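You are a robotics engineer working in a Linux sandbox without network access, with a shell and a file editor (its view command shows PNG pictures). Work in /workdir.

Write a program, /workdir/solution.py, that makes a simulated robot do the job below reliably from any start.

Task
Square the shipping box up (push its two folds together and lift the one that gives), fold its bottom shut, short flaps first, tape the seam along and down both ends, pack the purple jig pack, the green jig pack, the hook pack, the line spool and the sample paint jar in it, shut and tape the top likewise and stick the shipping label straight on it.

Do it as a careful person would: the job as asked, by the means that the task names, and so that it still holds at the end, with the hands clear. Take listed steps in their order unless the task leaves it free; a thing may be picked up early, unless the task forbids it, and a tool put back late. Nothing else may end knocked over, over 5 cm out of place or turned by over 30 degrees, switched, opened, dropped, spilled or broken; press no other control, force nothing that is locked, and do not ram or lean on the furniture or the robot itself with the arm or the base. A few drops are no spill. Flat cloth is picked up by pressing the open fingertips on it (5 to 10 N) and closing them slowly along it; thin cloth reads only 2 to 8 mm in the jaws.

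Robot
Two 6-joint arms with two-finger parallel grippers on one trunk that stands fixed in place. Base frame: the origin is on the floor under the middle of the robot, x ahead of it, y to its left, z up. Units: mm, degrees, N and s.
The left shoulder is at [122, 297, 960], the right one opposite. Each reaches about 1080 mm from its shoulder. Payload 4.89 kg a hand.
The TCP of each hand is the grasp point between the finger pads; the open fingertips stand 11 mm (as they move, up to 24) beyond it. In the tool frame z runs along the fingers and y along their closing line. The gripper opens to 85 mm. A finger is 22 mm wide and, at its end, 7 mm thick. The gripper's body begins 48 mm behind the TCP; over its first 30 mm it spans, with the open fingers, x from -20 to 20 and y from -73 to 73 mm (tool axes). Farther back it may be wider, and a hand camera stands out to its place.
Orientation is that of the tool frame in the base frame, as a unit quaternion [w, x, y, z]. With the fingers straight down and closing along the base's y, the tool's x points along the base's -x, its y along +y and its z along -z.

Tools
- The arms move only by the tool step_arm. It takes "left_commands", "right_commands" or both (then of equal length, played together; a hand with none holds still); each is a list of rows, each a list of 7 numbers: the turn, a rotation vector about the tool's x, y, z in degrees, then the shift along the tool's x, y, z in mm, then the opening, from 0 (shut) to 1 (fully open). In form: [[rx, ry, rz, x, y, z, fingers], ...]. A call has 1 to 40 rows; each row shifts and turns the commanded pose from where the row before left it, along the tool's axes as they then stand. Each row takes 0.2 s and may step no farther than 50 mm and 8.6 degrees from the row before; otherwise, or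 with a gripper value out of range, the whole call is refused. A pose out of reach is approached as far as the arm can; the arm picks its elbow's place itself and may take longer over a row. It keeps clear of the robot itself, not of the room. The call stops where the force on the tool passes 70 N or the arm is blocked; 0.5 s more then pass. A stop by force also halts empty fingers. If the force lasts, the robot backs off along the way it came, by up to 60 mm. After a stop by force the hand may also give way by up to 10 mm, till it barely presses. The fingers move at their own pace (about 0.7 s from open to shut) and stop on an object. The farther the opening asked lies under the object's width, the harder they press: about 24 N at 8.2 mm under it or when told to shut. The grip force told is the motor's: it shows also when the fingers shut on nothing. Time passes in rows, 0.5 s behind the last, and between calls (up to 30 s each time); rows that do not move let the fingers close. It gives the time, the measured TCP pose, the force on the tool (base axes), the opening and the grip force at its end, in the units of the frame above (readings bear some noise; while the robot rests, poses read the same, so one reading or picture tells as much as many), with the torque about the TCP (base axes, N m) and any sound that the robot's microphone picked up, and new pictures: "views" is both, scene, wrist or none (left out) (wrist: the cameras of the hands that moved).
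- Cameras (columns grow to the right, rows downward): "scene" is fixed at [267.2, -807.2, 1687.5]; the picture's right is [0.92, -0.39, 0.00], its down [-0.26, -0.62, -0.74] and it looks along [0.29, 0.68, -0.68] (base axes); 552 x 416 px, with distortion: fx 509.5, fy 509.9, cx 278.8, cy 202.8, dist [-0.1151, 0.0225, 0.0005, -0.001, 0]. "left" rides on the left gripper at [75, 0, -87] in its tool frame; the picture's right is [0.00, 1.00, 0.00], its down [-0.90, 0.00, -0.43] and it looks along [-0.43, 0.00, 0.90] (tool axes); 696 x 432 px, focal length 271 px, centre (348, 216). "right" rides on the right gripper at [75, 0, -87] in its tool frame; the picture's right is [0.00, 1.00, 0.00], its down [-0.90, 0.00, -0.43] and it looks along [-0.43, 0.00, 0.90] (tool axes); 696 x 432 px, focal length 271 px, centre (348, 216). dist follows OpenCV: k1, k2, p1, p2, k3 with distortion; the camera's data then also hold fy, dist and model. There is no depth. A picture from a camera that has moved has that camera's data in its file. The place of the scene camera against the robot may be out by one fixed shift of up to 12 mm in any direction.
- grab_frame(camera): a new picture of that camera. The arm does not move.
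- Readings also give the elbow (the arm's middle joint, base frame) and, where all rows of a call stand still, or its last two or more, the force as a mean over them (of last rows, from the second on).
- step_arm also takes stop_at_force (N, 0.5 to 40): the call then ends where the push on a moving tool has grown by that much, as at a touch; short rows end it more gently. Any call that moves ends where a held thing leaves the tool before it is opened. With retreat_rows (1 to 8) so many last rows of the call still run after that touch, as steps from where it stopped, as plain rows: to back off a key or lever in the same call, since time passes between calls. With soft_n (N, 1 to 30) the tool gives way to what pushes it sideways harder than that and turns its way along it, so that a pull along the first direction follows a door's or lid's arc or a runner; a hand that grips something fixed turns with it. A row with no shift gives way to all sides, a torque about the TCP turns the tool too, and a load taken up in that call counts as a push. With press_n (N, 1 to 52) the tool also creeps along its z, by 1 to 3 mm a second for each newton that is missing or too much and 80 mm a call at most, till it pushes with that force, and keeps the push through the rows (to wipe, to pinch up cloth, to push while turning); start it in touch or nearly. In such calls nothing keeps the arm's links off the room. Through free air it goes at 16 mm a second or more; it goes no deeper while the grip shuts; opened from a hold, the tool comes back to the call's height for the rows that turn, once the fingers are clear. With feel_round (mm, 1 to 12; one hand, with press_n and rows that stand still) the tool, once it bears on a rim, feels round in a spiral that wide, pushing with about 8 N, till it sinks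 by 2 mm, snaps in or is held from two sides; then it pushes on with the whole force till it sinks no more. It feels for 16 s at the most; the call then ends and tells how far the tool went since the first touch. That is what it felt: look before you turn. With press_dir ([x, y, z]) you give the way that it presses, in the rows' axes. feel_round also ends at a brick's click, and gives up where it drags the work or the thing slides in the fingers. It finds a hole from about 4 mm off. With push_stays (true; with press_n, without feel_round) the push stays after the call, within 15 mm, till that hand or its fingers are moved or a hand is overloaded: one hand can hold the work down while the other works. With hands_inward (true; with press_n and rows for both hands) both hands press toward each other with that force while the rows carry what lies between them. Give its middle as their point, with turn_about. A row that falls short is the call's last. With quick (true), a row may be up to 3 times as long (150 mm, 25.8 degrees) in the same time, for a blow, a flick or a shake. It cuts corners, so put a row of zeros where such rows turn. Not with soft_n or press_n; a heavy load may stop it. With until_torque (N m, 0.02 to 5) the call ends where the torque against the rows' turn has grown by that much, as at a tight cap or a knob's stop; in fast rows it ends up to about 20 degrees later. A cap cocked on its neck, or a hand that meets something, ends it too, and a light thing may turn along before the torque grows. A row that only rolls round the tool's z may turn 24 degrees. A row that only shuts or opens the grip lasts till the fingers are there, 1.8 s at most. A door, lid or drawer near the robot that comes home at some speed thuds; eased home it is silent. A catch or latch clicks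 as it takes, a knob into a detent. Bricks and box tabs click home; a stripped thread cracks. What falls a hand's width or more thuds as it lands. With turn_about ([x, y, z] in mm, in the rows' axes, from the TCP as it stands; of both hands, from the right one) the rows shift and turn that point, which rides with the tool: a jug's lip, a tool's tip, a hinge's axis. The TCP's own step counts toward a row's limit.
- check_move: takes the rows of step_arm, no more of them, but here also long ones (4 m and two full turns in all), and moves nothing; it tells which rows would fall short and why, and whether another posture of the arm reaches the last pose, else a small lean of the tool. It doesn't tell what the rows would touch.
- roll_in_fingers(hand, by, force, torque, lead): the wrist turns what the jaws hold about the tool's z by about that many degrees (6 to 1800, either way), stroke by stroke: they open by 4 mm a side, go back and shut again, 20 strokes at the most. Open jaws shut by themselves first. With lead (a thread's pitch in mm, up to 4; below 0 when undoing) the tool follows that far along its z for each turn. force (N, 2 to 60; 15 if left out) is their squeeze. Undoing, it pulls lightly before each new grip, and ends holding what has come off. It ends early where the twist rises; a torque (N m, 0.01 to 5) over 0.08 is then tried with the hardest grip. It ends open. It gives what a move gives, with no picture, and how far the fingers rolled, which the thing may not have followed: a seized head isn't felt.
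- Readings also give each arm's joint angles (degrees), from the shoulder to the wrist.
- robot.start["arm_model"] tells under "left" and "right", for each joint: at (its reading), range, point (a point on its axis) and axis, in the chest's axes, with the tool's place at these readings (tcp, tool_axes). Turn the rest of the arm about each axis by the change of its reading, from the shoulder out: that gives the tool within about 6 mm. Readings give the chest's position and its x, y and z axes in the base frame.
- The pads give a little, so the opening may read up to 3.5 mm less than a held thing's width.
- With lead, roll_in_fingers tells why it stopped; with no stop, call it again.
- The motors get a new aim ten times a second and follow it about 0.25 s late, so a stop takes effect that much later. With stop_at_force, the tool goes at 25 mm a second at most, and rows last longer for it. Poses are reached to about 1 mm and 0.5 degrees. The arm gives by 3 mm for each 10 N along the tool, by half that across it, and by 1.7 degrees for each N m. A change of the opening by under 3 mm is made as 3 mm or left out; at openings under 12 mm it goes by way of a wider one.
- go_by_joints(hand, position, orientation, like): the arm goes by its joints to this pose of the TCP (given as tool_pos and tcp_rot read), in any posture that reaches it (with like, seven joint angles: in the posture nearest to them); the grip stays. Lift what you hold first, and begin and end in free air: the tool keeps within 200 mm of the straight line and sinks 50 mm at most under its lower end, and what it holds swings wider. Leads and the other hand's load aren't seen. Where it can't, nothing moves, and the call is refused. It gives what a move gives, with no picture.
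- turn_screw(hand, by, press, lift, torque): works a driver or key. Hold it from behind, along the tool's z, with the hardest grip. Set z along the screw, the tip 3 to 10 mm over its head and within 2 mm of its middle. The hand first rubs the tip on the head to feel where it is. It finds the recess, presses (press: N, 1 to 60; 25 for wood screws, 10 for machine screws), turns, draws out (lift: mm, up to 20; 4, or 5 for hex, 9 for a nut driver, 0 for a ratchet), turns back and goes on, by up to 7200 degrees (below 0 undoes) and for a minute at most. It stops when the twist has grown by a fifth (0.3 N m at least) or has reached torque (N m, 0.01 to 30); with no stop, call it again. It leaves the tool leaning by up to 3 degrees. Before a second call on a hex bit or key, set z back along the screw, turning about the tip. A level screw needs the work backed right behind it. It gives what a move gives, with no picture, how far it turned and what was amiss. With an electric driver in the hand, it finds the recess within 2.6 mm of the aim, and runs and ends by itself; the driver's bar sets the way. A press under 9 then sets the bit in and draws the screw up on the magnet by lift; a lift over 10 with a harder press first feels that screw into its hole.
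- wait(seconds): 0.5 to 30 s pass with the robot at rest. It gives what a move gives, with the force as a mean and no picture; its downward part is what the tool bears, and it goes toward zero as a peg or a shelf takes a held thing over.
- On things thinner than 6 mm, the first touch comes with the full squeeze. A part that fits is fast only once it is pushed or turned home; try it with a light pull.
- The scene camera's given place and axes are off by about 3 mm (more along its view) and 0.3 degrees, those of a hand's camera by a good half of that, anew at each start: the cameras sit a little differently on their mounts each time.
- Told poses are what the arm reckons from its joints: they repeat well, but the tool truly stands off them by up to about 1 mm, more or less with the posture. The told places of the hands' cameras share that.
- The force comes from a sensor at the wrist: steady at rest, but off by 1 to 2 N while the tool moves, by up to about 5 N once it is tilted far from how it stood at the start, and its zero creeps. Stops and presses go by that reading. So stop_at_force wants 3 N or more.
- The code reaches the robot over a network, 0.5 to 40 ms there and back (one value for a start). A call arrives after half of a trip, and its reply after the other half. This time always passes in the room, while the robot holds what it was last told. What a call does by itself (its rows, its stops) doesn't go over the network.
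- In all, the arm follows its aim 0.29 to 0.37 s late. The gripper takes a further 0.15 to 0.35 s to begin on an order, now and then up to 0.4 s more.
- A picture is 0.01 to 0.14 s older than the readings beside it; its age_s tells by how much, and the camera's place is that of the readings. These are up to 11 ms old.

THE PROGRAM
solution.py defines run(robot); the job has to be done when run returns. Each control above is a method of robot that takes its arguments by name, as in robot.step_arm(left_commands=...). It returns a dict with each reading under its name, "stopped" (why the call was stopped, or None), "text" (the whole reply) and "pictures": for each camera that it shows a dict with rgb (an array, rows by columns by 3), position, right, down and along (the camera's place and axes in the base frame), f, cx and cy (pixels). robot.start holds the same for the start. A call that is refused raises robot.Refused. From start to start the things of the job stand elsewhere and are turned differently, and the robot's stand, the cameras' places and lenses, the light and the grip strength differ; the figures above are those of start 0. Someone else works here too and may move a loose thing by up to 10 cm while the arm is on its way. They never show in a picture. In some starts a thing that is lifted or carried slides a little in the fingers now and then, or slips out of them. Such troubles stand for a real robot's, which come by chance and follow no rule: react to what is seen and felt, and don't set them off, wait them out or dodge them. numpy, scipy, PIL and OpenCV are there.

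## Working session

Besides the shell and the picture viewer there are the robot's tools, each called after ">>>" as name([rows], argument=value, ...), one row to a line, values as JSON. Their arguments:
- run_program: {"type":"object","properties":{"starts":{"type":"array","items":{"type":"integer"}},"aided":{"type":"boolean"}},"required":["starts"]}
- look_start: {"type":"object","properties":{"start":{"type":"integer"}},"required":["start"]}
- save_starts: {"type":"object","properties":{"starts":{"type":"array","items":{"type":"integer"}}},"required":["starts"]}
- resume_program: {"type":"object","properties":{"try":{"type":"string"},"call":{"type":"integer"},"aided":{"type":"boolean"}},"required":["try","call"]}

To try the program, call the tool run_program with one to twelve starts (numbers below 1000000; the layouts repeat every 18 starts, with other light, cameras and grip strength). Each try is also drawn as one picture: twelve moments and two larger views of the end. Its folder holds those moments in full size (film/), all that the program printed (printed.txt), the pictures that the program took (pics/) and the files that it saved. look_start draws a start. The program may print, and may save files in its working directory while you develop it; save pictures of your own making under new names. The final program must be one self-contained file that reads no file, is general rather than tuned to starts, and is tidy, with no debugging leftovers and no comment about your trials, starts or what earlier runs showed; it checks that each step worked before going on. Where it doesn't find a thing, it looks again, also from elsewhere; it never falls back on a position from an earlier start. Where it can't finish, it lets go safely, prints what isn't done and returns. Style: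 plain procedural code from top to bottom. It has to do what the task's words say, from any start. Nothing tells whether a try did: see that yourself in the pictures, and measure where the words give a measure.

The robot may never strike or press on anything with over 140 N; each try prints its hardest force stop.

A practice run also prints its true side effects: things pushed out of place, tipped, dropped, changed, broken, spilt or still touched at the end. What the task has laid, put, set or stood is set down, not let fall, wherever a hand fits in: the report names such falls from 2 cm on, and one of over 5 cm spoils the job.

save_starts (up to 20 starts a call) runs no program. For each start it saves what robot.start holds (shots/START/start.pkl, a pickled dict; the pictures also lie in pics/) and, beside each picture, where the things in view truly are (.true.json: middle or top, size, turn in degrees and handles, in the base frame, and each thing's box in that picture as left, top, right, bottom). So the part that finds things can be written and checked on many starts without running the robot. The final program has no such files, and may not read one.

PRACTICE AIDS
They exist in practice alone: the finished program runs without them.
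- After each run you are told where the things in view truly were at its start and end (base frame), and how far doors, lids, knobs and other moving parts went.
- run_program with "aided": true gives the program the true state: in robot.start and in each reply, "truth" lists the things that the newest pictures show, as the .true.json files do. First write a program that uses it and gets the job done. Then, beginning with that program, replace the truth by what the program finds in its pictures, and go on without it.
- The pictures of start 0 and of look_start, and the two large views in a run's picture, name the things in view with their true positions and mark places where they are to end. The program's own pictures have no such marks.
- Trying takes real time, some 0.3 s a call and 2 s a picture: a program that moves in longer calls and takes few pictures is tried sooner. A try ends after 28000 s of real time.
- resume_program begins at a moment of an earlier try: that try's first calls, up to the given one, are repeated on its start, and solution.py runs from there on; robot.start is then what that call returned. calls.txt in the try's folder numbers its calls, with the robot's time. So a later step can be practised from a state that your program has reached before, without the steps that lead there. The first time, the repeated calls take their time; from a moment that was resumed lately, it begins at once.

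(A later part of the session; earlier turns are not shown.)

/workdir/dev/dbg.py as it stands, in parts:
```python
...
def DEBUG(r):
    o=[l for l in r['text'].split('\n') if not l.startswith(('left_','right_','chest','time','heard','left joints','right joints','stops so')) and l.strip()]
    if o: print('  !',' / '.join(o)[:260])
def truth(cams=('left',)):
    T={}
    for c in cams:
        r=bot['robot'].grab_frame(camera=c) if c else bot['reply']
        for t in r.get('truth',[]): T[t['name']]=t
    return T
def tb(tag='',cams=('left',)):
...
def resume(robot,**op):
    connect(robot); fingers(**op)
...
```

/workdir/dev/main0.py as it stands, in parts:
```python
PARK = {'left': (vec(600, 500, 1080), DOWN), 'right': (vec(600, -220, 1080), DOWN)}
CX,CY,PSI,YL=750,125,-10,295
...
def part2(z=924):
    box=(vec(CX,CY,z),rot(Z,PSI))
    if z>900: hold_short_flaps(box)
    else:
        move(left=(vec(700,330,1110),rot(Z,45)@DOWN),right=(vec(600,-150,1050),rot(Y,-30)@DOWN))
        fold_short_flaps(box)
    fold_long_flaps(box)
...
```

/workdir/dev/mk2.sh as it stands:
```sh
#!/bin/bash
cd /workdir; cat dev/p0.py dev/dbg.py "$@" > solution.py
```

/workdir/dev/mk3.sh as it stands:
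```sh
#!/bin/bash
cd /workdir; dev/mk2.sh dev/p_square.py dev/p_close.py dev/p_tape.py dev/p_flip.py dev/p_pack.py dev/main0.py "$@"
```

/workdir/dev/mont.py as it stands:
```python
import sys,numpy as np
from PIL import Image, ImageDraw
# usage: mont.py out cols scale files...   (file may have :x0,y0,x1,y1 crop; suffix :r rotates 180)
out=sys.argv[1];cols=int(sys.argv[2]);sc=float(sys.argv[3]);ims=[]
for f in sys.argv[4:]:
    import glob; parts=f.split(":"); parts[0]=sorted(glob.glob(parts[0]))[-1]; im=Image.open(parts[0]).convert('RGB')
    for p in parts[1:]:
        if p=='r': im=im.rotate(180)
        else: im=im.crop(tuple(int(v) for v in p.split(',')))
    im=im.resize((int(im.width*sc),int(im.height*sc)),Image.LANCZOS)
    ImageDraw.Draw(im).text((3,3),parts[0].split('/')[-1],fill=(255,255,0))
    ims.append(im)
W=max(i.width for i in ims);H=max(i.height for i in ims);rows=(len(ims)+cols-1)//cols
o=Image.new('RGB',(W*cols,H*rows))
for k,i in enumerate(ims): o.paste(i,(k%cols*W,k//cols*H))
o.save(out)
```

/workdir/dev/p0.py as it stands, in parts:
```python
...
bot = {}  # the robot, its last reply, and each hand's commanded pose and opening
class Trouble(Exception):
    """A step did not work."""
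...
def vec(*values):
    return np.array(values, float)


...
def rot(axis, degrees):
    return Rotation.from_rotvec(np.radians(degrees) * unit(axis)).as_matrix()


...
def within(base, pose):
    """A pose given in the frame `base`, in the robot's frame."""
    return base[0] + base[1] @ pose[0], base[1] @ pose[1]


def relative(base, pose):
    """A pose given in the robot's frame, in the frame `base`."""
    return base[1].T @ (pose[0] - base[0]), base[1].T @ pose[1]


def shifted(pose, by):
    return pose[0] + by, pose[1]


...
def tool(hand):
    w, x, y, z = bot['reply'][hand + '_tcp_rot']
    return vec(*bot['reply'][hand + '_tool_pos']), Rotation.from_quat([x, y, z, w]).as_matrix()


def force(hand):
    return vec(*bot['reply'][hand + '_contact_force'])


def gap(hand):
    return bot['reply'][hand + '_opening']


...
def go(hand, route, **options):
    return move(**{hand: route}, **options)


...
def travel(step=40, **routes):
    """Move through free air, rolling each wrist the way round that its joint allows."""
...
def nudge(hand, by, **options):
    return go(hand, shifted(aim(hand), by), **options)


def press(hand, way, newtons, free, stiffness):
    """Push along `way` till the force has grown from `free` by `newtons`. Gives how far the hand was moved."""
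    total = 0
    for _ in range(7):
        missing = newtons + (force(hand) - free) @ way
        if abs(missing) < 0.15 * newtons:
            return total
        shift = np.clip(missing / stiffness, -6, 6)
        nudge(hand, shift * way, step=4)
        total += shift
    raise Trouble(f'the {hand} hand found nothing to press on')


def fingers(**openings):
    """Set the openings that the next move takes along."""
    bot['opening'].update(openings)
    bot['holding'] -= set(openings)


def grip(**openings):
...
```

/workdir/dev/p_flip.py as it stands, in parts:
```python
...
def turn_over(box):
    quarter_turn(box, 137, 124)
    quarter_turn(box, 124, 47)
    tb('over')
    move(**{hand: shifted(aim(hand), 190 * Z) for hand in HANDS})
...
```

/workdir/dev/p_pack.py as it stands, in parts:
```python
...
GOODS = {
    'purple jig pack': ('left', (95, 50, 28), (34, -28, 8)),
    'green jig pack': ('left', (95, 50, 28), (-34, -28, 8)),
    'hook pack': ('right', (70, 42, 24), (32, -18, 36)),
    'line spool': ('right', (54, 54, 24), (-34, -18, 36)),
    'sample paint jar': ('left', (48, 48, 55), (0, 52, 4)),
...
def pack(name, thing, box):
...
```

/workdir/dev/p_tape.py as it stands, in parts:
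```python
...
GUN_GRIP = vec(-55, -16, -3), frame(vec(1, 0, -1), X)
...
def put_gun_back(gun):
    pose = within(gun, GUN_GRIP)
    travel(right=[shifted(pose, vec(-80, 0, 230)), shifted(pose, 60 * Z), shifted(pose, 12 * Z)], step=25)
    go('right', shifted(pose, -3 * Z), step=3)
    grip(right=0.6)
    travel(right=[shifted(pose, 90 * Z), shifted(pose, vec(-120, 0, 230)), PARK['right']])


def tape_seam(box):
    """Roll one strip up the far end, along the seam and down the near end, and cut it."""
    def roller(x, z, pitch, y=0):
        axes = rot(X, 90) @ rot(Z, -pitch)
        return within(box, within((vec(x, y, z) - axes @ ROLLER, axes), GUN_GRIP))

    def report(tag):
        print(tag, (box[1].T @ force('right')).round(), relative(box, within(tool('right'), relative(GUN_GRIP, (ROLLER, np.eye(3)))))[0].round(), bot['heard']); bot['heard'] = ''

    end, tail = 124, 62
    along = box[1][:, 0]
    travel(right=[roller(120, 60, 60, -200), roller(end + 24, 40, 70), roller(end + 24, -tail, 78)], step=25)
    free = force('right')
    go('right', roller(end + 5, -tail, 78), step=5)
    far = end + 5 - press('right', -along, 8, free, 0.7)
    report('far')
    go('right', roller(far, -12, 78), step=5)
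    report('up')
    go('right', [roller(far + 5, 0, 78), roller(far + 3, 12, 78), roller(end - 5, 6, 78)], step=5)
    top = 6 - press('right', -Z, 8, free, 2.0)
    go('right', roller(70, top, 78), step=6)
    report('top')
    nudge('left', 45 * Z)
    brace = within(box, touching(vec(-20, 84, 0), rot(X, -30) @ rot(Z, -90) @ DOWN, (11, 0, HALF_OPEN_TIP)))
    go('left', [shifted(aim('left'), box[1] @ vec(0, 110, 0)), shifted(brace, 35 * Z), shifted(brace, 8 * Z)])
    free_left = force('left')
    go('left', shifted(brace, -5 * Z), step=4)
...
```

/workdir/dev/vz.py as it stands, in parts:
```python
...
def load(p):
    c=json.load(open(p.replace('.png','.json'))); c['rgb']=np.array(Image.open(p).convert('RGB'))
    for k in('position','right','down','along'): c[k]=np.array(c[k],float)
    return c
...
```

```bash
cd /workdir && paste <(sed -n 60,80p runs/041_start0/calls.txt | cut -c1-60) <(sed -n 60,80p runs/043_start0/calls.txt| cut -c1-60); ls runs/043_start0 runs/043_start0/film; ls runs/043_start0/pics | head -50; head -5 runs/041_start0/printed.txt | cut -c1-200; cat dev/e29.py dev/e30.py dev/e31.py | head -70
```

```text
60 142.3 s step_arm	60 142.3 s step_arm
61 144.0 s step_arm	61 144.0 s step_arm
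62 144.0 s grab_frame	62 144.0 s grab_frame
63 145.7 s step_arm	63 145.7 s step_arm
64 151.2 s step_arm	64 151.2 s step_arm
65 153.0 s step_arm	65 153.0 s step_arm
66 155.2 s step_arm	66 155.2 s step_arm
67 156.7 s step_arm	67 156.7 s step_arm
68 158.3 s step_arm	68 158.7 s step_arm
69 165.2 s step_arm	69 165.6 s step_arm
70 167.3 s step_arm	70 167.7 s step_arm
71 170.0 s step_arm	71 170.3 s step_arm
72 173.5 s step_arm	72 173.8 s step_arm
73 173.5 s grab_frame	73 173.8 s grab_frame
74 174.8 s step_arm	74 174.8 s step_arm
75 176.3 s step_arm	75 175.6 s step_arm
76 180.6 s step_arm	76 179.9 s step_arm
77 181.9 s step_arm	77 181.2 s step_arm
78 181.9 s grab_frame	78 181.2 s grab_frame
79 186.2 s step_arm	79 185.5 s step_arm
80 191.9 s step_arm	80 191.2 s step_arm
runs/043_start0:
calls.txt
film
film.png
pics
printed.txt
solution.py

runs/043_start0/film:
00_157s.png
01_175s.png
02_185s.png
03_207s.png
04_225s.png
05_256s.png
06_270s.png
07_305s.png
08_321s.png
09_358s.png
10_379s.png
11_418s.png
156_right.json
156_right.png
206_left.json
206_left.png
212_left.json
212_left.png
214_left.json
214_left.png
free [-1. -1. -5.] [147.  -0. -51.] 
far [ 4. -1. -5.] [132.   1. -51.] 
up [ 3. -1. -5.] [131.   0.  -6.] 
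top [ 1. -1.  3.] [76. -0.  9.] heard: rip, rip
top t=173.5 lF[-1, 1, 6]o46 rF[1, -1, 3]o24 fw[725, 30, 876]t90 bB:90 th:88 fB:90 in[744, 120, 916]y-12 lB:90 rB:90 
def run(robot):
    resume(robot,left=0.53,right=0); bot['holding'].add('right'); gun=(vec(933,-153,769),rot(Z,-5))
    box=(vec(746.5,119.5,924),rot(Z,-12))
    tape_seam(box); travel(left=[(vec(780,260,1080),DOWN),(vec(865,160,1010),rot(Z,150)@DOWN)]); tb('far'); travel(left=PARK['left'])
    put_gun_back(gun); tb('back',('right',))
    turn_over(box); tb('end',('left','right'))
def run(robot):
    resume(robot,left=1,right=1)
    travel(right=eye_pose((480,100,1000),(620,140,880),-Z)); robot.grab_frame(camera='right')
    travel(right=[PARK['right'],eye_pose((990,-170,930),(1000,-170,769),-X)]); T=truth(('right',)); print([t for n,t in T.items() if 'gun' in n or 'tape' in n])
    travel(right=eye_pose((950,-120,1020),(866,96,890),-Z)); robot.grab_frame(camera='right')
def run(robot):
    resume(robot,left=0.53,right=0); bot['holding'].add('right')
    box=(vec(746.5,119.5,924),rot(Z,-12))
    def roller(x, z, pitch, y=0):
        axes = rot(X, 90) @ rot(Z, -pitch)
        return within(box, within((vec(x, y, z) - axes @ ROLLER, axes), GUN_GRIP))
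    def rep():
        s=f"{(box[1].T @ force('right'))[0]-f0:.1f}/{gap('right'):.0f}"+'R'*bot['heard'].count('rip'); bot['heard']=''; return s
    travel(right=[roller(120, 60, 60, -200), roller(146, 40, 70), roller(146, -66, 78)], step=25)
    f0=(box[1].T @ force('right'))[0]
    for d in (6,8,10,13,16):
        o=[]
        go('right',roller(135-d,-66,78),step=4); o.append(rep())
        for z in(-54,-42,-30,-18,-8): go('right',roller(135-d,z,78),step=6); o.append(rep())
        print(d,o)
        go('right',[roller(146,-8,78),roller(146,-66,78)],step=15)
    tb('end',('right',)); print([t['centre'] for n,t in truth(('right','left')).items() if 'gun' in n],within(tool('right'),relative(GUN_GRIP,(0*X,np.eye(3))))[0])
```

```bash
cd /workdir && python dev/mont.py /tmp/m.png 2 1.3 runs/043_start0/film/00_157s.png runs/043_start0/film/01_175s.png; cat runs/043_start0/calls.txt | head -3; grep -n "hardest" runs/04[0-2]_start0/printed.txt | head -3; ls runs/038_start0/film runs/039_start0/film
```

```text
1 2.3 s step_arm
2 4.2 s step_arm
3 5.1 s step_arm
runs/038_start0/film:
00_0s.png
01_11s.png
02_26s.png
03_44s.png
04_70s.png
05_80s.png
06_95s.png
07_109s.png
08_122s.png
09_146s.png
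10_165s.png
11_175s.png

runs/039_start0/film:
00_112s.png
01_122s.png
02_129s.png
03_138s.png
04_146s.png
05_155s.png
06_175s.png
07_186s.png
08_196s.png
09_209s.png
10_228s.png
11_234s.png
```

View /tmp/m.png

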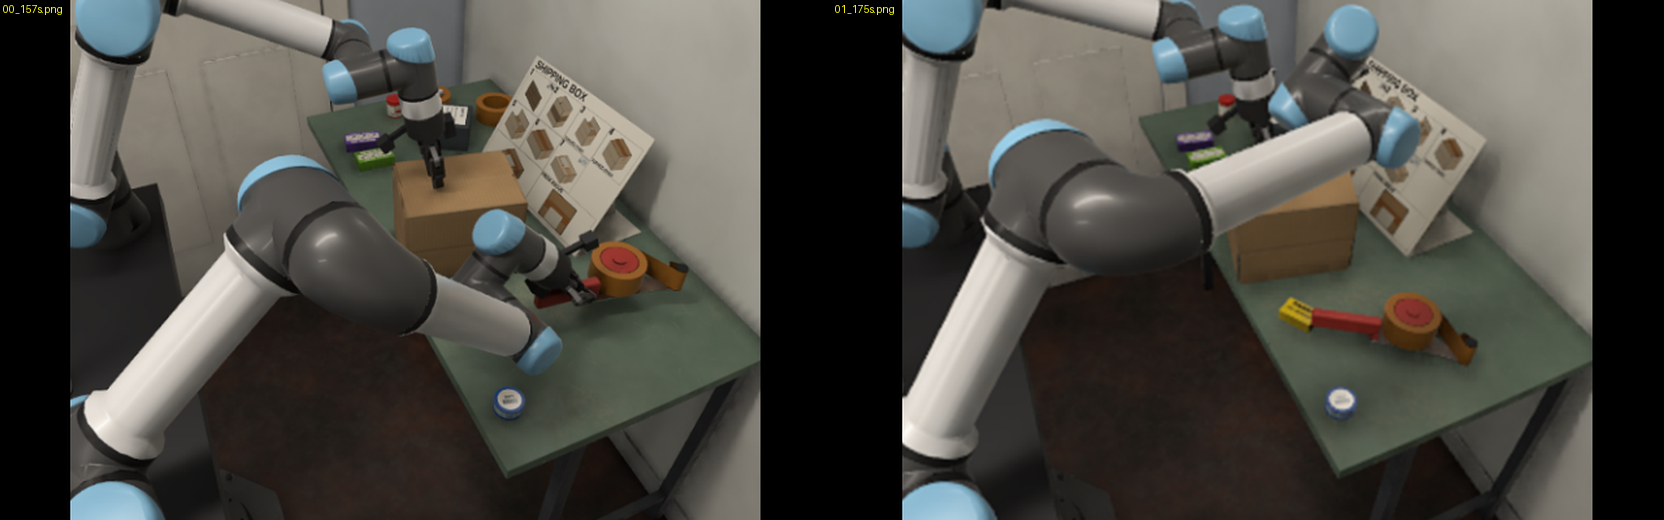

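```bash
cd /workdir && for r in 037 038 039 040 041 042 043; do echo $r $(ls runs/${r}_start0/film | head -3); done; for r in 038 039 040 041 042 043; do sed -n 66,69p runs/${r}_start0/calls.txt | tr '\n' ' '; echo; done; grep -l "left the tool" runs/*/printed.txt; for r in 009 010 011 012; do echo == $r; grep -n "left the tool" -B2 runs/${r}_start0/printed.txt | cut -c1-200 | head -8; done
```

```text
037 00_0s.png 01_11s.png 02_18s.png
038 00_0s.png 01_11s.png 02_26s.png
039 00_112s.png 01_122s.png 02_129s.png
040 00_157s.png 01_165s.png 02_165s.png
041 00_157s.png 01_165s.png 02_175s.png
042 00_157s.png 01_165s.png 02_165s.png
043 00_157s.png 01_175s.png 02_185s.png
66 155.2 s step_arm 67 156.7 s step_arm 68 158.3 s step_arm 69 165.3 s step_arm 
66 155.2 s step_arm 67 156.7 s step_arm 68 158.3 s step_arm 69 165.2 s step_arm 
66 155.2 s step_arm 67 156.7 s step_arm 68 158.3 s step_arm 69 165.2 s step_arm 
66 155.2 s step_arm 67 156.7 s step_arm 68 158.3 s step_arm 69 165.2 s step_arm 
66 155.2 s step_arm 67 156.7 s step_arm 68 158.3 s step_arm 69 165.4 s step_arm 
66 155.2 s step_arm 67 156.7 s step_arm 68 158.7 s step_arm 69 165.6 s step_arm 
runs/011_start0/printed.txt
runs/024_start0/printed.txt
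runs/036_start0/printed.txt
runs/038_start0/printed.txt
runs/039_start0/printed.txt
runs/041_start0/printed.txt
== 009
== 010
== 011
1-grip t=11.3 |r [ 855.5 -162.4  767.4] e[-0.4 -0.1  0.4] 0.4 F[ 0.6  0.6 -0.2] T[-0.01, 0.14, -0.11] o23.0 g22.8
2:STOP stopped in row 7 (right hand): the held thing left the tool; the commanded pose is now the measured one
== 012
```

```bash
cd /workdir
python - <<'EOF'
import re
s=open('/workdir/dev/dbg.py').read()
s=s.replace("'heard','left joints'","'heard','hardest','left joints'")
s+='''
def true_box(z,cams=('left','right')):
    global CX,CY,PSI
    t=truth(cams).get('shipping box inside')
    if t: CX,CY,PSI=t['top'][0],t['top'][1],(t['yaw']+90)%180-90
    print('box',CX,CY,PSI,bool(t)); return vec(CX,CY,z),rot(Z,PSI)
'''
open('/workdir/dev/dbg.py','w').write(s)
EOF
cat > dev/e33.py <<'EOF'
def run(robot):
    resume(robot,left=0.53,right=0); bot['holding'].add('right'); gun=(vec(933,-153,769),rot(Z,-5))
    assert gap('right')>18 or gap('right')==0
    box=(vec(746.5,119.5,924),rot(Z,-12))
    tape_seam(box); travel(left=PARK['left'])
    put_gun_back(gun); box=true_box(924)
    turn_over(box); box=true_box(835)
    travel(**PARK)
    P={'purple jig pack':(697,589,168),'green jig pack':(698,499,-4),'hook pack':(681,-78,-58),'line spool':(656,-291,0),'sample paint jar':(837,708,0)}
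    for n,(x,y,a) in P.items():
        pack(n,(vec(x,y,740),rot(Z,a)),box)
        if n in('green jig pack','line spool'): h=GOODS[n][0]; travel(**{h:PARK[h]})
    T=tb('packed'); print([(n[:4],t['centre'],t['tilt']) for n,t in (T or {}).items() if 'box' not in n and 'label' not in n])
    true_box(835,('left',))
    part2(835)
EOF
dev/mk3.sh dev/e33.py
```

```text
(no output)
```

>>> resume_program(try="038_start0", call=68, aided=true)

```text
start 0: the program crashed; ended at 179 s after 12 calls; force stops 0; side effects: wo carton back bottom is still touched; wo carton front bottom is still touched; wo gun is still touched; picture: runs/044_start0/film.png
truly, at the start (base frame, mm): shipping box middle [774.0, 290.0, 742.0], turned -90.0 degrees; jig pack middle [697.0, 589.0, 754.0], turned 168.0 degrees; shipping box inside top [734.0, 290.0, 833.0], turned -90.0 degrees; jig pack middle [698.0, 499.0, 754.0], turned -4.0 degrees; hook pack middle [681.0, -78.0, 752.0], turned -58.0 degrees; line spool middle [656.0, -291.0, 752.0], turned 163.0 degrees; sample paint jar middle [837.0, 708.0, 767.0], turned 7.0 degrees; shipping label middle [909.0, 542.0, 815.0], turned -121.0 degrees; shipping box left bottom flap middle [687.0, 320.0, 749.0], turned to 0.0 degrees (shut 90.0, open 0.0); shipping box front bottom flap middle [683.0, 290.0, 742.0], turned to 0.0 degrees (shut 90.0, open 0.0); shipping box back bottom flap middle [683.0, 110.0, 752.0], turned to 0.0 degrees (shut 90.0, open 0.0); shipping box right bottom flap middle [687.0, 80.0, 745.0], turned to -0.0 degrees (shut 90.0, open 0.0); shipping box left wall middle [774.0, 320.0, 749.0], turned to 2.0 degrees (shut 90.0, open 0.0); label feeder middle [924.0, 533.0, 777.0],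 turned -121.0 degrees; shipping box right wall middle [774.0, 80.0, 745.0], turned to 2.0 degrees (shut 90.0, open 0.0); shipping box back wall middle [774.0, 110.0, 752.0], turned to 178.0 degrees (shut 90.0, open 0.0)
truly, at the end (base frame, mm): shipping box middle [724.0, 30.0, 876.0], turned -12.0 degrees; jig pack middle [697.0, 589.0, 754.0], turned 168.0 degrees; shipping box inside top [743.0, 120.0, 916.0], turned -12.0 degrees; jig pack middle [698.0, 499.0, 754.0], turned -4.0 degrees; hook pack middle [681.0, -78.0, 752.0], turned -58.0 degrees; line spool middle [656.0, -291.0, 752.0], turned 163.0 degrees; sample paint jar middle [837.0, 708.0, 767.0], turned 7.0 degrees; shipping label middle [909.0, 542.0, 815.0], turned -121.0 degrees; shipping box left bottom flap middle [671.0, 133.0, 918.0], turned to 90.0 degrees (shut 90.0, open 0.0); shipping box back bottom flap middle [758.0, 164.0, 922.0], turned to 90.3 degrees (shut 90.0, open 0.0); shipping box front bottom flap middle [733.0, 75.0, 923.0], turned to 89.1 degrees (shut 90.0, open 0.0); red tape gun middle [889.0, 89.0, 1066.0], turned -16.0 degrees; shipping box left wall middle [627.0, 144.0, 876.0], turned to 87.9 degrees (shut 90.0, open 0.0); shipping box back wall middle [768.0, 209.0, 876.0], turned to 92.1 degrees (shut 90.0, open 0.0); shipping box right bottom flap middle [821.0, 105.0, 918.0], turned to 90.0 degrees (shut 90.0, open 0.0); shipping box left top flap middle [627.0, 144.0, 789.0], turned to 0.0 degrees (shut 90.0, open 0.0)
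truly, parts that move: shipping box left bottom flap turns from 90 (shut) to 0 (open) degrees: 0 at the start, 0 to 90 on the way, 90 at the end; shipping box front bottom flap turns from 90 (shut) to 0 (open) degrees: 0 at the start, 0 to 89.1 on the way, 89.1 at the end; shipping box back bottom flap turns from 90 (shut) to 0 (open) degrees: 0 at the start, 0 to 90.3 on the way, 90.3 at the end; shipping box right bottom flap turns from 90 (shut) to 0 (open) degrees: -0 at the start, -0 to 90 on the way, 90 at the end; shipping box left wall turns from 90 (shut) to 0 (open) degrees: 2 at the start, 2 to 87.9 on the way, 87.9 at the end; shipping box right wall turns from 90 (shut) to 0 (open) degrees: 2 at the start, 2 to 87.9 on the way, 87.9 at the end; shipping box back wall turns from 90 (shut) to 0 (open) degrees: 178 at the start, 92.1 to 178 on the way, 92.1 at the end; shipping box left top flap turns from 90 (shut) to 0 (open) degrees: 0 at the start, 0 to 0 on the way, 0 at the end
far [ 7. -1. -6.] [132.  -0. -61.] 
up [ 4. -1. -6.] [130.  -1. -11.] heard: rip, rip
Traceback (most recent call last):
  File "solution.py", line 615, in run
    tape_seam(box); travel(left=PARK['left'])
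    ~~~~~~~~~^^^^^
  File "solution.py", line 505, in tape_seam
    top = 6 - press('right', -Z, 8, free, 2.0)
              ~~~~~^^^^^^^^^^^^^^^^^^^^^^^^^^^
  File "solution.py", line 223, in press
    raise Trouble(f'the {hand} hand found nothing to press on')
<run_path>.Trouble: the right hand found nothing to press on
```

```bash
cd /workdir && tail -9 runs/044_start0/calls.txt; python dev/mont.py /tmp/m.png 2 1.2 "runs/044_start0/film/11_*.png" "runs/044_start0/film/*_right.png"; cat dev/e28.py | head -50; grep -h "^top\|^mid\|^end\|^round\|^down\|^cut" runs/041_start0/printed.txt | cut -c1-100
```

```text
72 170.9 s step_arm
73 173.2 s step_arm
74 174.1 s step_arm
75 175.0 s step_arm
76 175.9 s step_arm
77 176.7 s step_arm
78 177.6 s step_arm
79 178.5 s step_arm
80 179.4 s step_arm
def run(robot):
    resume(robot,left=0.3,right=0); gun=(vec(933,-153,769),rot(Z,-5))
    global CX,CY
    CX,CY=744,127
    part2(); part3(gun)
top [ 1. -1.  3.] [76. -0.  9.] heard: rip, rip
top t=173.5 lF[-1, 1, 6]o46 rF[1, -1, 3]o24 fw[725, 30, 876]t90 bB:90 th:88 fB:90 in[744, 120, 916]y
mid [ 1. -1.  2.] [ 3. -1.  8.] heard: rip, rip, rip
end [ 1. -0. -0.] [-117.    0.    6.] heard: rip, rip, rip
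round [-4. -0. -5.] [-130.    0.  -15.] heard: rip
down [-4. -0. -4.] [-130.   -0.  -55.] heard: rip
down t=197.2 lF[0, -1, 9]o45 rF[-4, 0, -4]o24 fw[727, 31, 876]t90 bB:90 th:88 fB:90 in[745, 121, 916
end t=276.6 lF[-1, 0, 2]o60 rF[-1, -1, -1]o59 fw[730, 29, 787]t90 bB:90 th:88 fB:90 lB:90 Traceback (most recent call last):
  File "/workdir/dev/mont.py", line 6, in <module>
    import glob; parts=f.split(":"); parts[0]=sorted(glob.glob(parts[0]))[-1]; im=Image.open(parts[0]).convert('RGB')
                                              ~~~~~~~~~~~~~~~~~~~~~~~~~~~^^^^
IndexError: list index out of range
```

View /tmp/m.png

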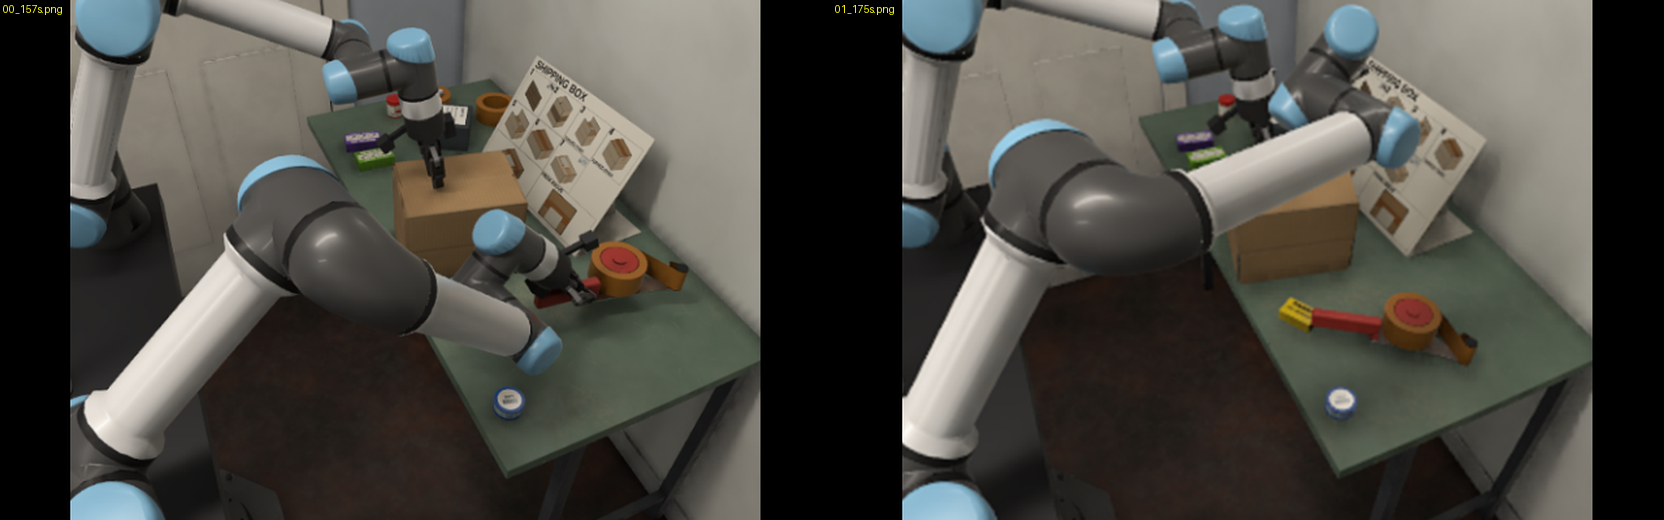

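```bash
cd /workdir && python - <<'EOF'
s=open('dev/p0.py').read()
a=s.index('def press('); b=s.index('def fingers(')
s=s[:a]+'''def press(hand, way, newtons, free, stiffness):
    """Push along `way` till the force has grown from `free` by `newtons`. Gives how far the hand was moved."""
    total, shift = 0, 0
    for _ in range(8):
        missing = newtons + (force(hand) - free) @ way
        LOG(f'{newtons - missing:.1f}@{total:.1f}')
        if -0.3 * newtons < missing < 0.15 * newtons:
            return total
        if missing * shift < 0:
            stiffness *= 1.7
        shift = np.clip(missing / stiffness, -6, 6)
        nudge(hand, shift * way, step=4)
        total += shift
    if newtons + (force(hand) - free) @ way > 0.4 * newtons:
        raise Trouble(f'the {hand} hand found nothing to press on')
    return total


'''+s[b:]
open('dev/p0.py','w').write(s)
open('dev/dbg.py','a').write('''
def LOG(s): print(s,end=' ')
''')
EOF
dev/mk3.sh dev/e33.py
```

```text
(no output)
```

>>> resume_program(try="038_start0", call=68, aided=true)

```text
start 0: the program crashed; ended at 180 s after 13 calls; force stops 0; side effects: wo carton back bottom is still touched; wo carton front bottom is still touched; wo gun is still touched; picture: runs/045_start0/film.png
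truly, at the start (base frame, mm): shipping box middle [774.0, 290.0, 742.0], turned -90.0 degrees; jig pack middle [697.0, 589.0, 754.0], turned 168.0 degrees; shipping box inside top [734.0, 290.0, 833.0], turned -90.0 degrees; jig pack middle [698.0, 499.0, 754.0], turned -4.0 degrees; hook pack middle [681.0, -78.0, 752.0], turned -58.0 degrees; line spool middle [656.0, -291.0, 752.0], turned 163.0 degrees; sample paint jar middle [837.0, 708.0, 767.0], turned 7.0 degrees; shipping label middle [909.0, 542.0, 815.0], turned -121.0 degrees; shipping box left bottom flap middle [687.0, 320.0, 749.0], turned to 0.0 degrees (shut 90.0, open 0.0); shipping box front bottom flap middle [683.0, 290.0, 742.0], turned to 0.0 degrees (shut 90.0, open 0.0); shipping box back bottom flap middle [683.0, 110.0, 752.0], turned to 0.0 degrees (shut 90.0, open 0.0); shipping box right bottom flap middle [687.0, 80.0, 745.0], turned to -0.0 degrees (shut 90.0, open 0.0); shipping box left wall middle [774.0, 320.0, 749.0], turned to 2.0 degrees (shut 90.0, open 0.0); label feeder middle [924.0, 533.0, 777.0], turned -121.0 degrees; shipping box right wall middle [774.0, 80.0, 745.0], turned to 2.0 degrees (shut 90.0, open 0.0); shipping box back wall middle [774.0, 110.0, 752.0], turned to 178.0 degrees (shut 90.0, open 0.0)
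truly, at the end (base frame, mm): shipping box middle [724.0, 30.0, 876.0], turned -12.0 degrees; jig pack middle [697.0, 589.0, 754.0], turned 168.0 degrees; shipping box inside top [743.0, 120.0, 916.0], turned -12.0 degrees; jig pack middle [698.0, 499.0, 754.0], turned -4.0 degrees; hook pack middle [681.0, -78.0, 752.0], turned -58.0 degrees; line spool middle [656.0, -291.0, 752.0], turned 163.0 degrees; sample paint jar middle [837.0, 708.0, 767.0], turned 7.0 degrees; shipping label middle [909.0, 542.0, 815.0], turned -121.0 degrees; shipping box left bottom flap middle [671.0, 133.0, 918.0], turned to 90.0 degrees (shut 90.0, open 0.0); shipping box back bottom flap middle [758.0, 164.0, 922.0], turned to 90.3 degrees (shut 90.0, open 0.0); shipping box front bottom flap middle [733.0, 75.0, 923.0], turned to 89.1 degrees (shut 90.0, open 0.0); red tape gun middle [890.0, 88.0, 1062.0], turned -16.0 degrees; shipping box left wall middle [627.0, 144.0, 876.0], turned to 87.9 degrees (shut 90.0, open 0.0); shipping box back wall middle [768.0, 209.0, 876.0], turned to 92.1 degrees (shut 90.0, open 0.0); shipping box right bottom flap middle [821.0, 105.0, 918.0], turned to 90.0 degrees (shut 90.0, open 0.0); shipping box left top flap middle [627.0, 144.0, 789.0], turned to 0.0 degrees (shut 90.0, open 0.0)
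truly, parts that move: shipping box left bottom flap turns from 90 (shut) to 0 (open) degrees: 0 at the start, 0 to 90 on the way, 90 at the end; shipping box front bottom flap turns from 90 (shut) to 0 (open) degrees: 0 at the start, 0 to 89.1 on the way, 89.1 at the end; shipping box back bottom flap turns from 90 (shut) to 0 (open) degrees: 0 at the start, 0 to 90.3 on the way, 90.3 at the end; shipping box right bottom flap turns from 90 (shut) to 0 (open) degrees: -0 at the start, -0 to 90 on the way, 90 at the end; shipping box left wall turns from 90 (shut) to 0 (open) degrees: 2 at the start, 2 to 87.9 on the way, 87.9 at the end; shipping box right wall turns from 90 (shut) to 0 (open) degrees: 2 at the start, 2 to 87.9 on the way, 87.9 at the end; shipping box back wall turns from 90 (shut) to 0 (open) degrees: 178 at the start, 92.1 to 178 on the way, 92.1 at the end; shipping box left top flap turns from 90 (shut) to 0 (open) degrees: 0 at the start, 0 to 0 on the way, 0 at the end
3.5@0.0 7.4@6.0 far [ 7. -1. -6.] [132.  -0. -61.] 
up [ 4. -1. -6.] [130.  -1. -11.] heard: rip, rip
1.5@0.0 2.5@3.2 2.2@6.0 4.8@8.9 4.5@10.5 3.1@12.2 1.4@14.7 0.9@18.0 Traceback (most recent call last):
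  File "<frozen runpy>", line 203, in _run_module_as_main
  File "<frozen runpy>", line 88, in _run_code
  File "solution.py", line 622, in run
    tape_seam(box); travel(left=PARK['left'])
    ~~~~~~~~~^^^^^
  File "solution.py", line 512, in tape_seam
    top = 6 - press('right', -Z, 8, free, 2.0)
              ~~~~~^^^^^^^^^^^^^^^^^^^^^^^^^^^
  File "solution.py", line 227, in press
    raise Trouble(f'the {hand} hand found nothing to press on')
<run_path>.Trouble: the right hand found nothing to press on
```

```bash
cd /workdir && python - <<'EOF'
s=open('dev/p_tape.py').read()
s=s.replace("roller(far + 3, 12, 78), roller(end - 5, 6, 78)]","roller(far + 3, 12, 78), roller(far - 8, 8, 78), roller(far - 22, 6, 78)]")
open('dev/p_tape.py','w').write(s)
EOF
dev/mk3.sh dev/e33.py
```

```text
(no output)
```

>>> resume_program(try="038_start0", call=68, aided=true)

```text
start 0: the program crashed; ended at 224 s after 25 calls; force stops 0; side effects: wo gun is still touched; picture: runs/046_start0/film.png
truly, at the start (base frame, mm): shipping box middle [774.0, 290.0, 742.0], turned -90.0 degrees; jig pack middle [697.0, 589.0, 754.0], turned 168.0 degrees; shipping box inside top [734.0, 290.0, 833.0], turned -90.0 degrees; jig pack middle [698.0, 499.0, 754.0], turned -4.0 degrees; hook pack middle [681.0, -78.0, 752.0], turned -58.0 degrees; line spool middle [656.0, -291.0, 752.0], turned 163.0 degrees; sample paint jar middle [837.0, 708.0, 767.0], turned 7.0 degrees; shipping label middle [909.0, 542.0, 815.0], turned -121.0 degrees; shipping box left bottom flap middle [687.0, 320.0, 749.0], turned to 0.0 degrees (shut 90.0, open 0.0); shipping box front bottom flap middle [683.0, 290.0, 742.0], turned to 0.0 degrees (shut 90.0, open 0.0);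 shipping box back bottom flap middle [683.0, 110.0, 752.0], turned to 0.0 degrees (shut 90.0, open 0.0); shipping box right bottom flap middle [687.0, 80.0, 745.0], turned to -0.0 degrees (shut 90.0, open 0.0); shipping box left wall middle [774.0, 320.0, 749.0], turned to 2.0 degrees (shut 90.0, open 0.0); label feeder middle [924.0, 533.0, 777.0], turned -121.0 degrees; shipping box right wall middle [774.0, 80.0, 745.0], turned to 2.0 degrees (shut 90.0, open 0.0); shipping box back wall middle [774.0, 110.0, 752.0], turned to 178.0 degrees (shut 90.0, open 0.0)
truly, at the end (base frame, mm): shipping box middle [726.0, 31.0, 876.0], turned -11.0 degrees; jig pack middle [697.0, 589.0, 754.0], turned 168.0 degrees; shipping box inside top [744.0, 121.0, 916.0], turned -11.0 degrees; jig pack middle [698.0, 499.0, 754.0], turned -4.0 degrees; line spool middle [656.0, -291.0, 752.0], turned 163.0 degrees; sample paint jar middle [837.0, 708.0, 767.0], turned 7.0 degrees; shipping label middle [909.0, 542.0, 815.0], turned -121.0 degrees; red tape gun middle [942.0, -145.0, 769.0], turned 2.0 degrees; shipping box front top flap middle [726.0, 32.0, 785.0], turned to 1.6 degrees (shut 90.0, open 0.0); shipping box right top flap middle [867.0, 96.0, 789.0], turned to -0.0 degrees (shut 90.0, open 0.0); shipping box right wall middle [867.0, 96.0, 876.0], turned to 87.9 degrees (shut 90.0, open 0.0); shipping box right bottom flap middle [822.0, 107.0, 918.0], turned to 90.0 degrees (shut 90.0, open 0.0); shipping box front bottom flap middle [735.0, 76.0, 922.0], turned to 90.2 degrees (shut 90.0, open 0.0); shipping box back bottom flap middle [760.0, 165.0, 922.0], turned to 90.2 degrees (shut 90.0, open 0.0); shipping box left bottom flap middle [672.0, 134.0,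 918.0], turned to 90.0 degrees (shut 90.0, open 0.0); shipping box back top flap middle [769.0, 209.0, 785.0], turned to 0.5 degrees (shut 90.0, open 0.0)
truly, parts that move: shipping box left bottom flap turns from 90 (shut) to 0 (open) degrees: 0 at the start, 0 to 90 on the way, 90 at the end; shipping box front bottom flap turns from 90 (shut) to 0 (open) degrees: 0 at the start, 0 to 90.2 on the way, 90.2 at the end; shipping box back bottom flap turns from 90 (shut) to 0 (open) degrees: 0 at the start, 0 to 90.3 on the way, 90.2 at the end; shipping box right bottom flap turns from 90 (shut) to 0 (open) degrees: -0 at the start, -0 to 90 on the way, 90 at the end; shipping box left wall turns from 90 (shut) to 0 (open) degrees: 2 at the start, 2 to 87.9 on the way, 87.9 at the end; shipping box right wall turns from 90 (shut) to 0 (open) degrees: 2 at the start, 2 to 87.9 on the way, 87.9 at the end; shipping box back wall turns from 90 (shut) to 0 (open) degrees: 178 at the start, 92.1 to 178 on the way, 92.1 at the end; shipping box left top flap turns from 90 (shut) to 0 (open) degrees: 0 at the start, 0 to 0 on the way, 0 at the end
3.8@0.0 6.9@6.0 far [ 7. -1. -6.] [133.   1. -61.] 
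up [ 4. -2. -5.] [130.   1. -12.] heard: rip, rip
7.4@0.0 top [ 1. -1.  2.] [72.  1.  9.] heard: ripheard: rip
  ! stopped in row 2 (left hand): the held thing left the tool; the commanded pose is now the measured one
11.1@0.0 18.1@3.7 brace t=184.6 lF[-3, -1, 18]o47 rF[0, -1, 2]o24   rip
mid [ 1. -1.  1.] [2. 0. 7.] heard: rip, rip
end [ 2. -0.  1.] [-117.   -1.    7.] heard: rip, rip, rip
3.5@0.0 5.3@3.5 6.9@5.2 round [-7.  0. -4.] [-131.    2.  -17.] heard: rip
down [-6.  0. -4.] [-131.    1.  -62.] heard: rip
cut [-8. -1. -1.] [-140.    3.  -58.] heard: snap
away [ 0. -0. -5.] [ -62. -220.   78.] 
  ! stopped in row 2 (left hand): the held thing left the tool; the commanded pose is now the measured one
taped t=213.6 lF[0, -1, 0]o45 rF[0, 0, -5]o24 fw[726, 31, 876]t90 bB:90 th:88 fB:90 in[744, 121, 916]y-11 lB:90 rB:90 
  ! stopped in row 27 (right hand): the held thing left the tool; the commanded pose is now the measured one
Traceback (most recent call last):
  File "solution.py", line 623, in run
    put_gun_back(gun); box=true_box(924)
    ~~~~~~~~~~~~^^^^^
  File "solution.py", line 487, in put_gun_back
    travel(right=[shifted(pose, vec(-80, 0, 230)), shifted(pose, 60 * Z), shifted(pose, 12 * Z)], step=25)
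    ~~~~~~^^^^^^^^^^^^^^^^^^^^^^^^^^^^^^^^^^^^^^^^^^^^^^^^^^^^^^^^^^^^^^^^^^^^^^^^^^^^^^^^^^^^^^^^^^^^^^^^
  File "solution.py", line 206, in travel
    move(**dense, step=45, turn=8.5)
    ~~~~^^^^^^^^^^^^^^^^^^^^^^^^^^^^
  File "solution.py", line 166, in move
    raise Slipped(why)
<run_path>.Slipped: stopped in row 27 (right hand): the held thing left the tool; the commanded pose is now the measured one
```

```bash
cd /workdir && ls runs/046_start0/film; tail -3 runs/046_start0/calls.txt; python dev/mont.py /tmp/m.png 2 1.2 "runs/046_start0/film/10_*.png" "runs/046_start0/film/11_*.png" "runs/046_start0/film/*_right.png"
```

```text
00_157s.png
01_165s.png
02_165s.png
03_176s.png
04_188s.png
05_188s.png
06_199s.png
07_199s.png
08_212s.png
09_224s.png
10_224s.png
11_224s.png
91 213.6 s grab_frame
92 217.9 s step_arm
93 223.9 s step_armTraceback (most recent call last):
  File "/workdir/dev/mont.py", line 6, in <module>
    import glob; parts=f.split(":"); parts[0]=sorted(glob.glob(parts[0]))[-1]; im=Image.open(parts[0]).convert('RGB')
                                              ~~~~~~~~~~~~~~~~~~~~~~~~~~~^^^^
IndexError: list index out of range
```

View /tmp/m.png

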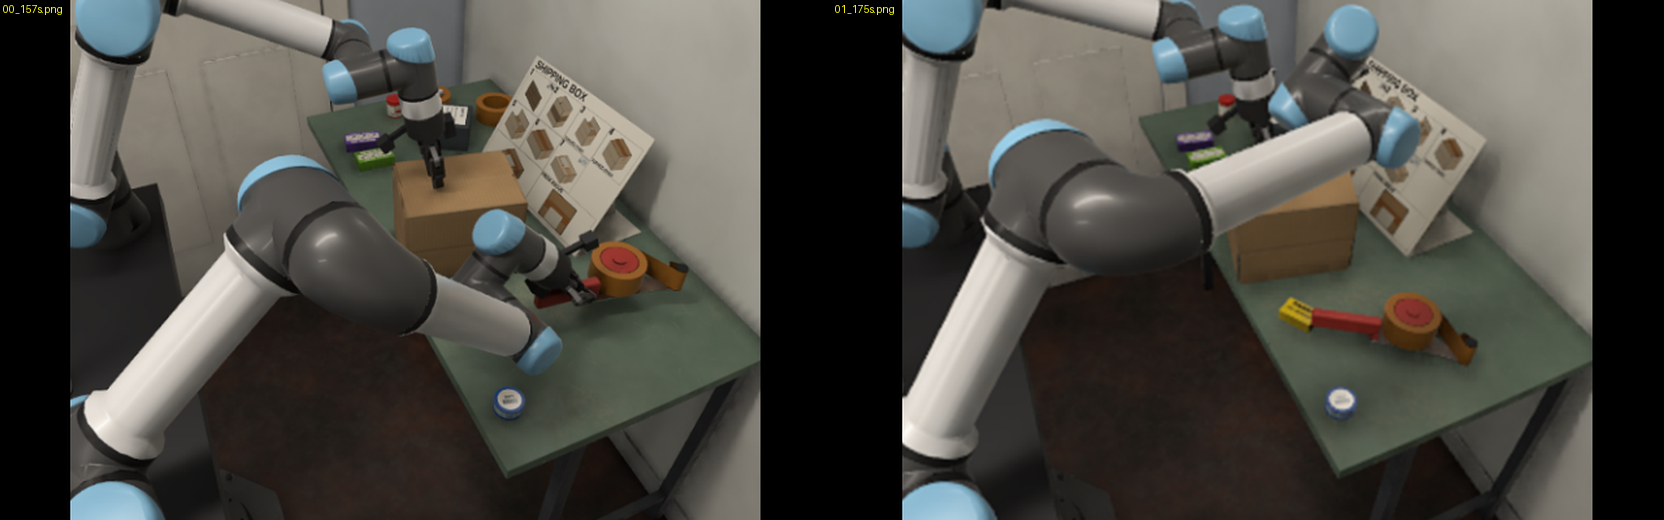

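```bash
cd /workdir && python - <<'EOF'
s=open('dev/mont.py').read()
s=s.replace('parts[0]=sorted(glob.glob(parts[0]))[-1]; im=','\n    if not glob.glob(parts[0]): print("missing",f); continue\n    parts[0]=sorted(glob.glob(parts[0]))[-1]; im=')
open('dev/mont.py','w').write(s)
EOF
python dev/mont.py /tmp/m.png 2 1.6 "runs/046_start0/film/08_*.png:250,100,552,380" "runs/046_start0/film/11_*.png:250,100,552,380"
```

```text
(no output)
```

View /tmp/m.png

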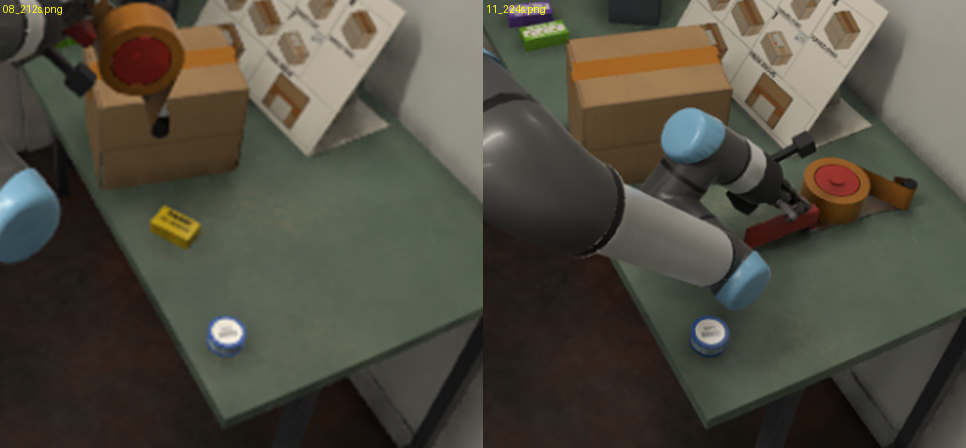

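```bash
cd /workdir && python - <<'EOF'
import json,glob
for f in glob.glob('shots/0/pics/*.true.json'):
    for t in json.load(open(f)) if isinstance(json.load(open(f)),list) else json.load(open(f)).get('things',[]):
        if 'gun' in t['name'] or 'label' in t['name']: print(f[-22:],t)
EOF
cat dev/gun.py | head -40
```

```text
cs/000_scene.true.json {'name': 'shipping label', 'centre': [909.0, 542.0, 815.0], 'size': [92.0, 130.0, 0.0], 'yaw': -121.0, 'tilt': 0, 'foot_top_z': [815.0, 816.0], 'box': [276, 84, 318, 100]}
cs/000_scene.true.json {'name': 'label feeder', 'centre': [924.0, 533.0, 777.0], 'size': [120.0, 118.0, 75.0], 'yaw': -121.0, 'tilt': 0, 'foot_top_z': [740.0, 815.0], 'box': [283, 83, 322, 121]}
cs/000_right.true.json {'name': 'shipping label', 'centre': [909.0, 542.0, 815.0], 'size': [92.0, 130.0, 0.0], 'yaw': -121.0, 'tilt': 0, 'foot_top_z': [815.0, 816.0], 'box': [587, 303, 680, 353]}
cs/000_right.true.json {'name': 'label feeder', 'centre': [924.0, 533.0, 777.0], 'size': [120.0, 118.0, 75.0], 'yaw': -121.0, 'tilt': 0, 'foot_top_z': [740.0, 815.0], 'box': [552, 285, 668, 355]}
ics/000_left.true.json {'name': 'shipping label', 'centre': [909.0, 542.0, 815.0], 'size': [92.0, 130.0, 0.0], 'yaw': -121.0, 'tilt': 0, 'foot_top_z': [815.0, 816.0], 'box': [310, 336, 400, 388]}
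ics/000_left.true.json {'name': 'label feeder', 'centre': [924.0, 533.0, 777.0], 'size': [120.0, 118.0, 75.0], 'yaw': -121.0, 'tilt': 0, 'foot_top_z': [740.0, 815.0], 'box': [295, 309, 394, 380]}
GRIP_R=frame([1,0,-1],x=[1,0,0]); GRIP_P=V(-55,-16,-3); ROLLER=V(142.5,-51.5,0)
def gun_pose(roller,G): return (np.array(roller,float)+G@(GRIP_P-ROLLER),G@GRIP_R)
def gun_frame(fwd,nrm,pitch):
    G=np.column_stack([fwd,nrm,np.cross(fwd,nrm)]); return G@rot(Z,-pitch)
def roller_now():
    p,R=pose('right'); return p+R@GRIP_R.T@(ROLLER-GRIP_P)
def take_gun(g,yaw):
    G=rot(Z,yaw); Rg=G@GRIP_R; P=g+G@GRIP_P
    go(right=([700,-160,1000],rot(Z,170)@DOWN))
    S['open']['right']=0.6
    play({'right':via('right',(P+V(0,0,100),Rg))+line((P+V(0,0,100),Rg),(P,Rg),15)})
    grip('right',0); show('grip','r')
    shift('right',[0,0,120],step=15)
```

```bash
cd /workdir && cat >> dev/dbg.py <<'EOF'
def gun_in_hand():
    t=truth(('right',)).get('red tape gun')
    if not t: return None
    G=within(tool('right'),relative(GUN_GRIP,(0*X,np.eye(3))))
    return relative(G,(vec(*t['centre']),np.eye(3)))[0].round(),gap('right')
EOF
python - <<'EOF'
s=open('/workdir/dev/p_tape.py').read()
s=s.replace("[0].round(), bot['heard'])","[0].round(), gun_in_hand(), bot['heard'])")
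s=s.replace("""    travel(right=[shifted(pose, vec(-80, 0, 230)), shifted(pose, 60 * Z), shifted(pose, 12 * Z)], step=25)
""","""    travel(right=shifted(pose, vec(-80, 0, 230)), step=25)
    print('back', gun_in_hand())
    travel(right=shifted(pose, 60 * Z), step=25)
    print('back', gun_in_hand())
    go('right', shifted(pose, 12 * Z), step=15)
    print('back', gun_in_hand())
""")
s=s.replace("    end, tail = 124, 62\n","    end, tail = 124, 62\n    report('start')\n")
open('/workdir/dev/p_tape.py','w').write(s)
EOF
dev/mk3.sh dev/e33.py
```

```text
(no output)
```

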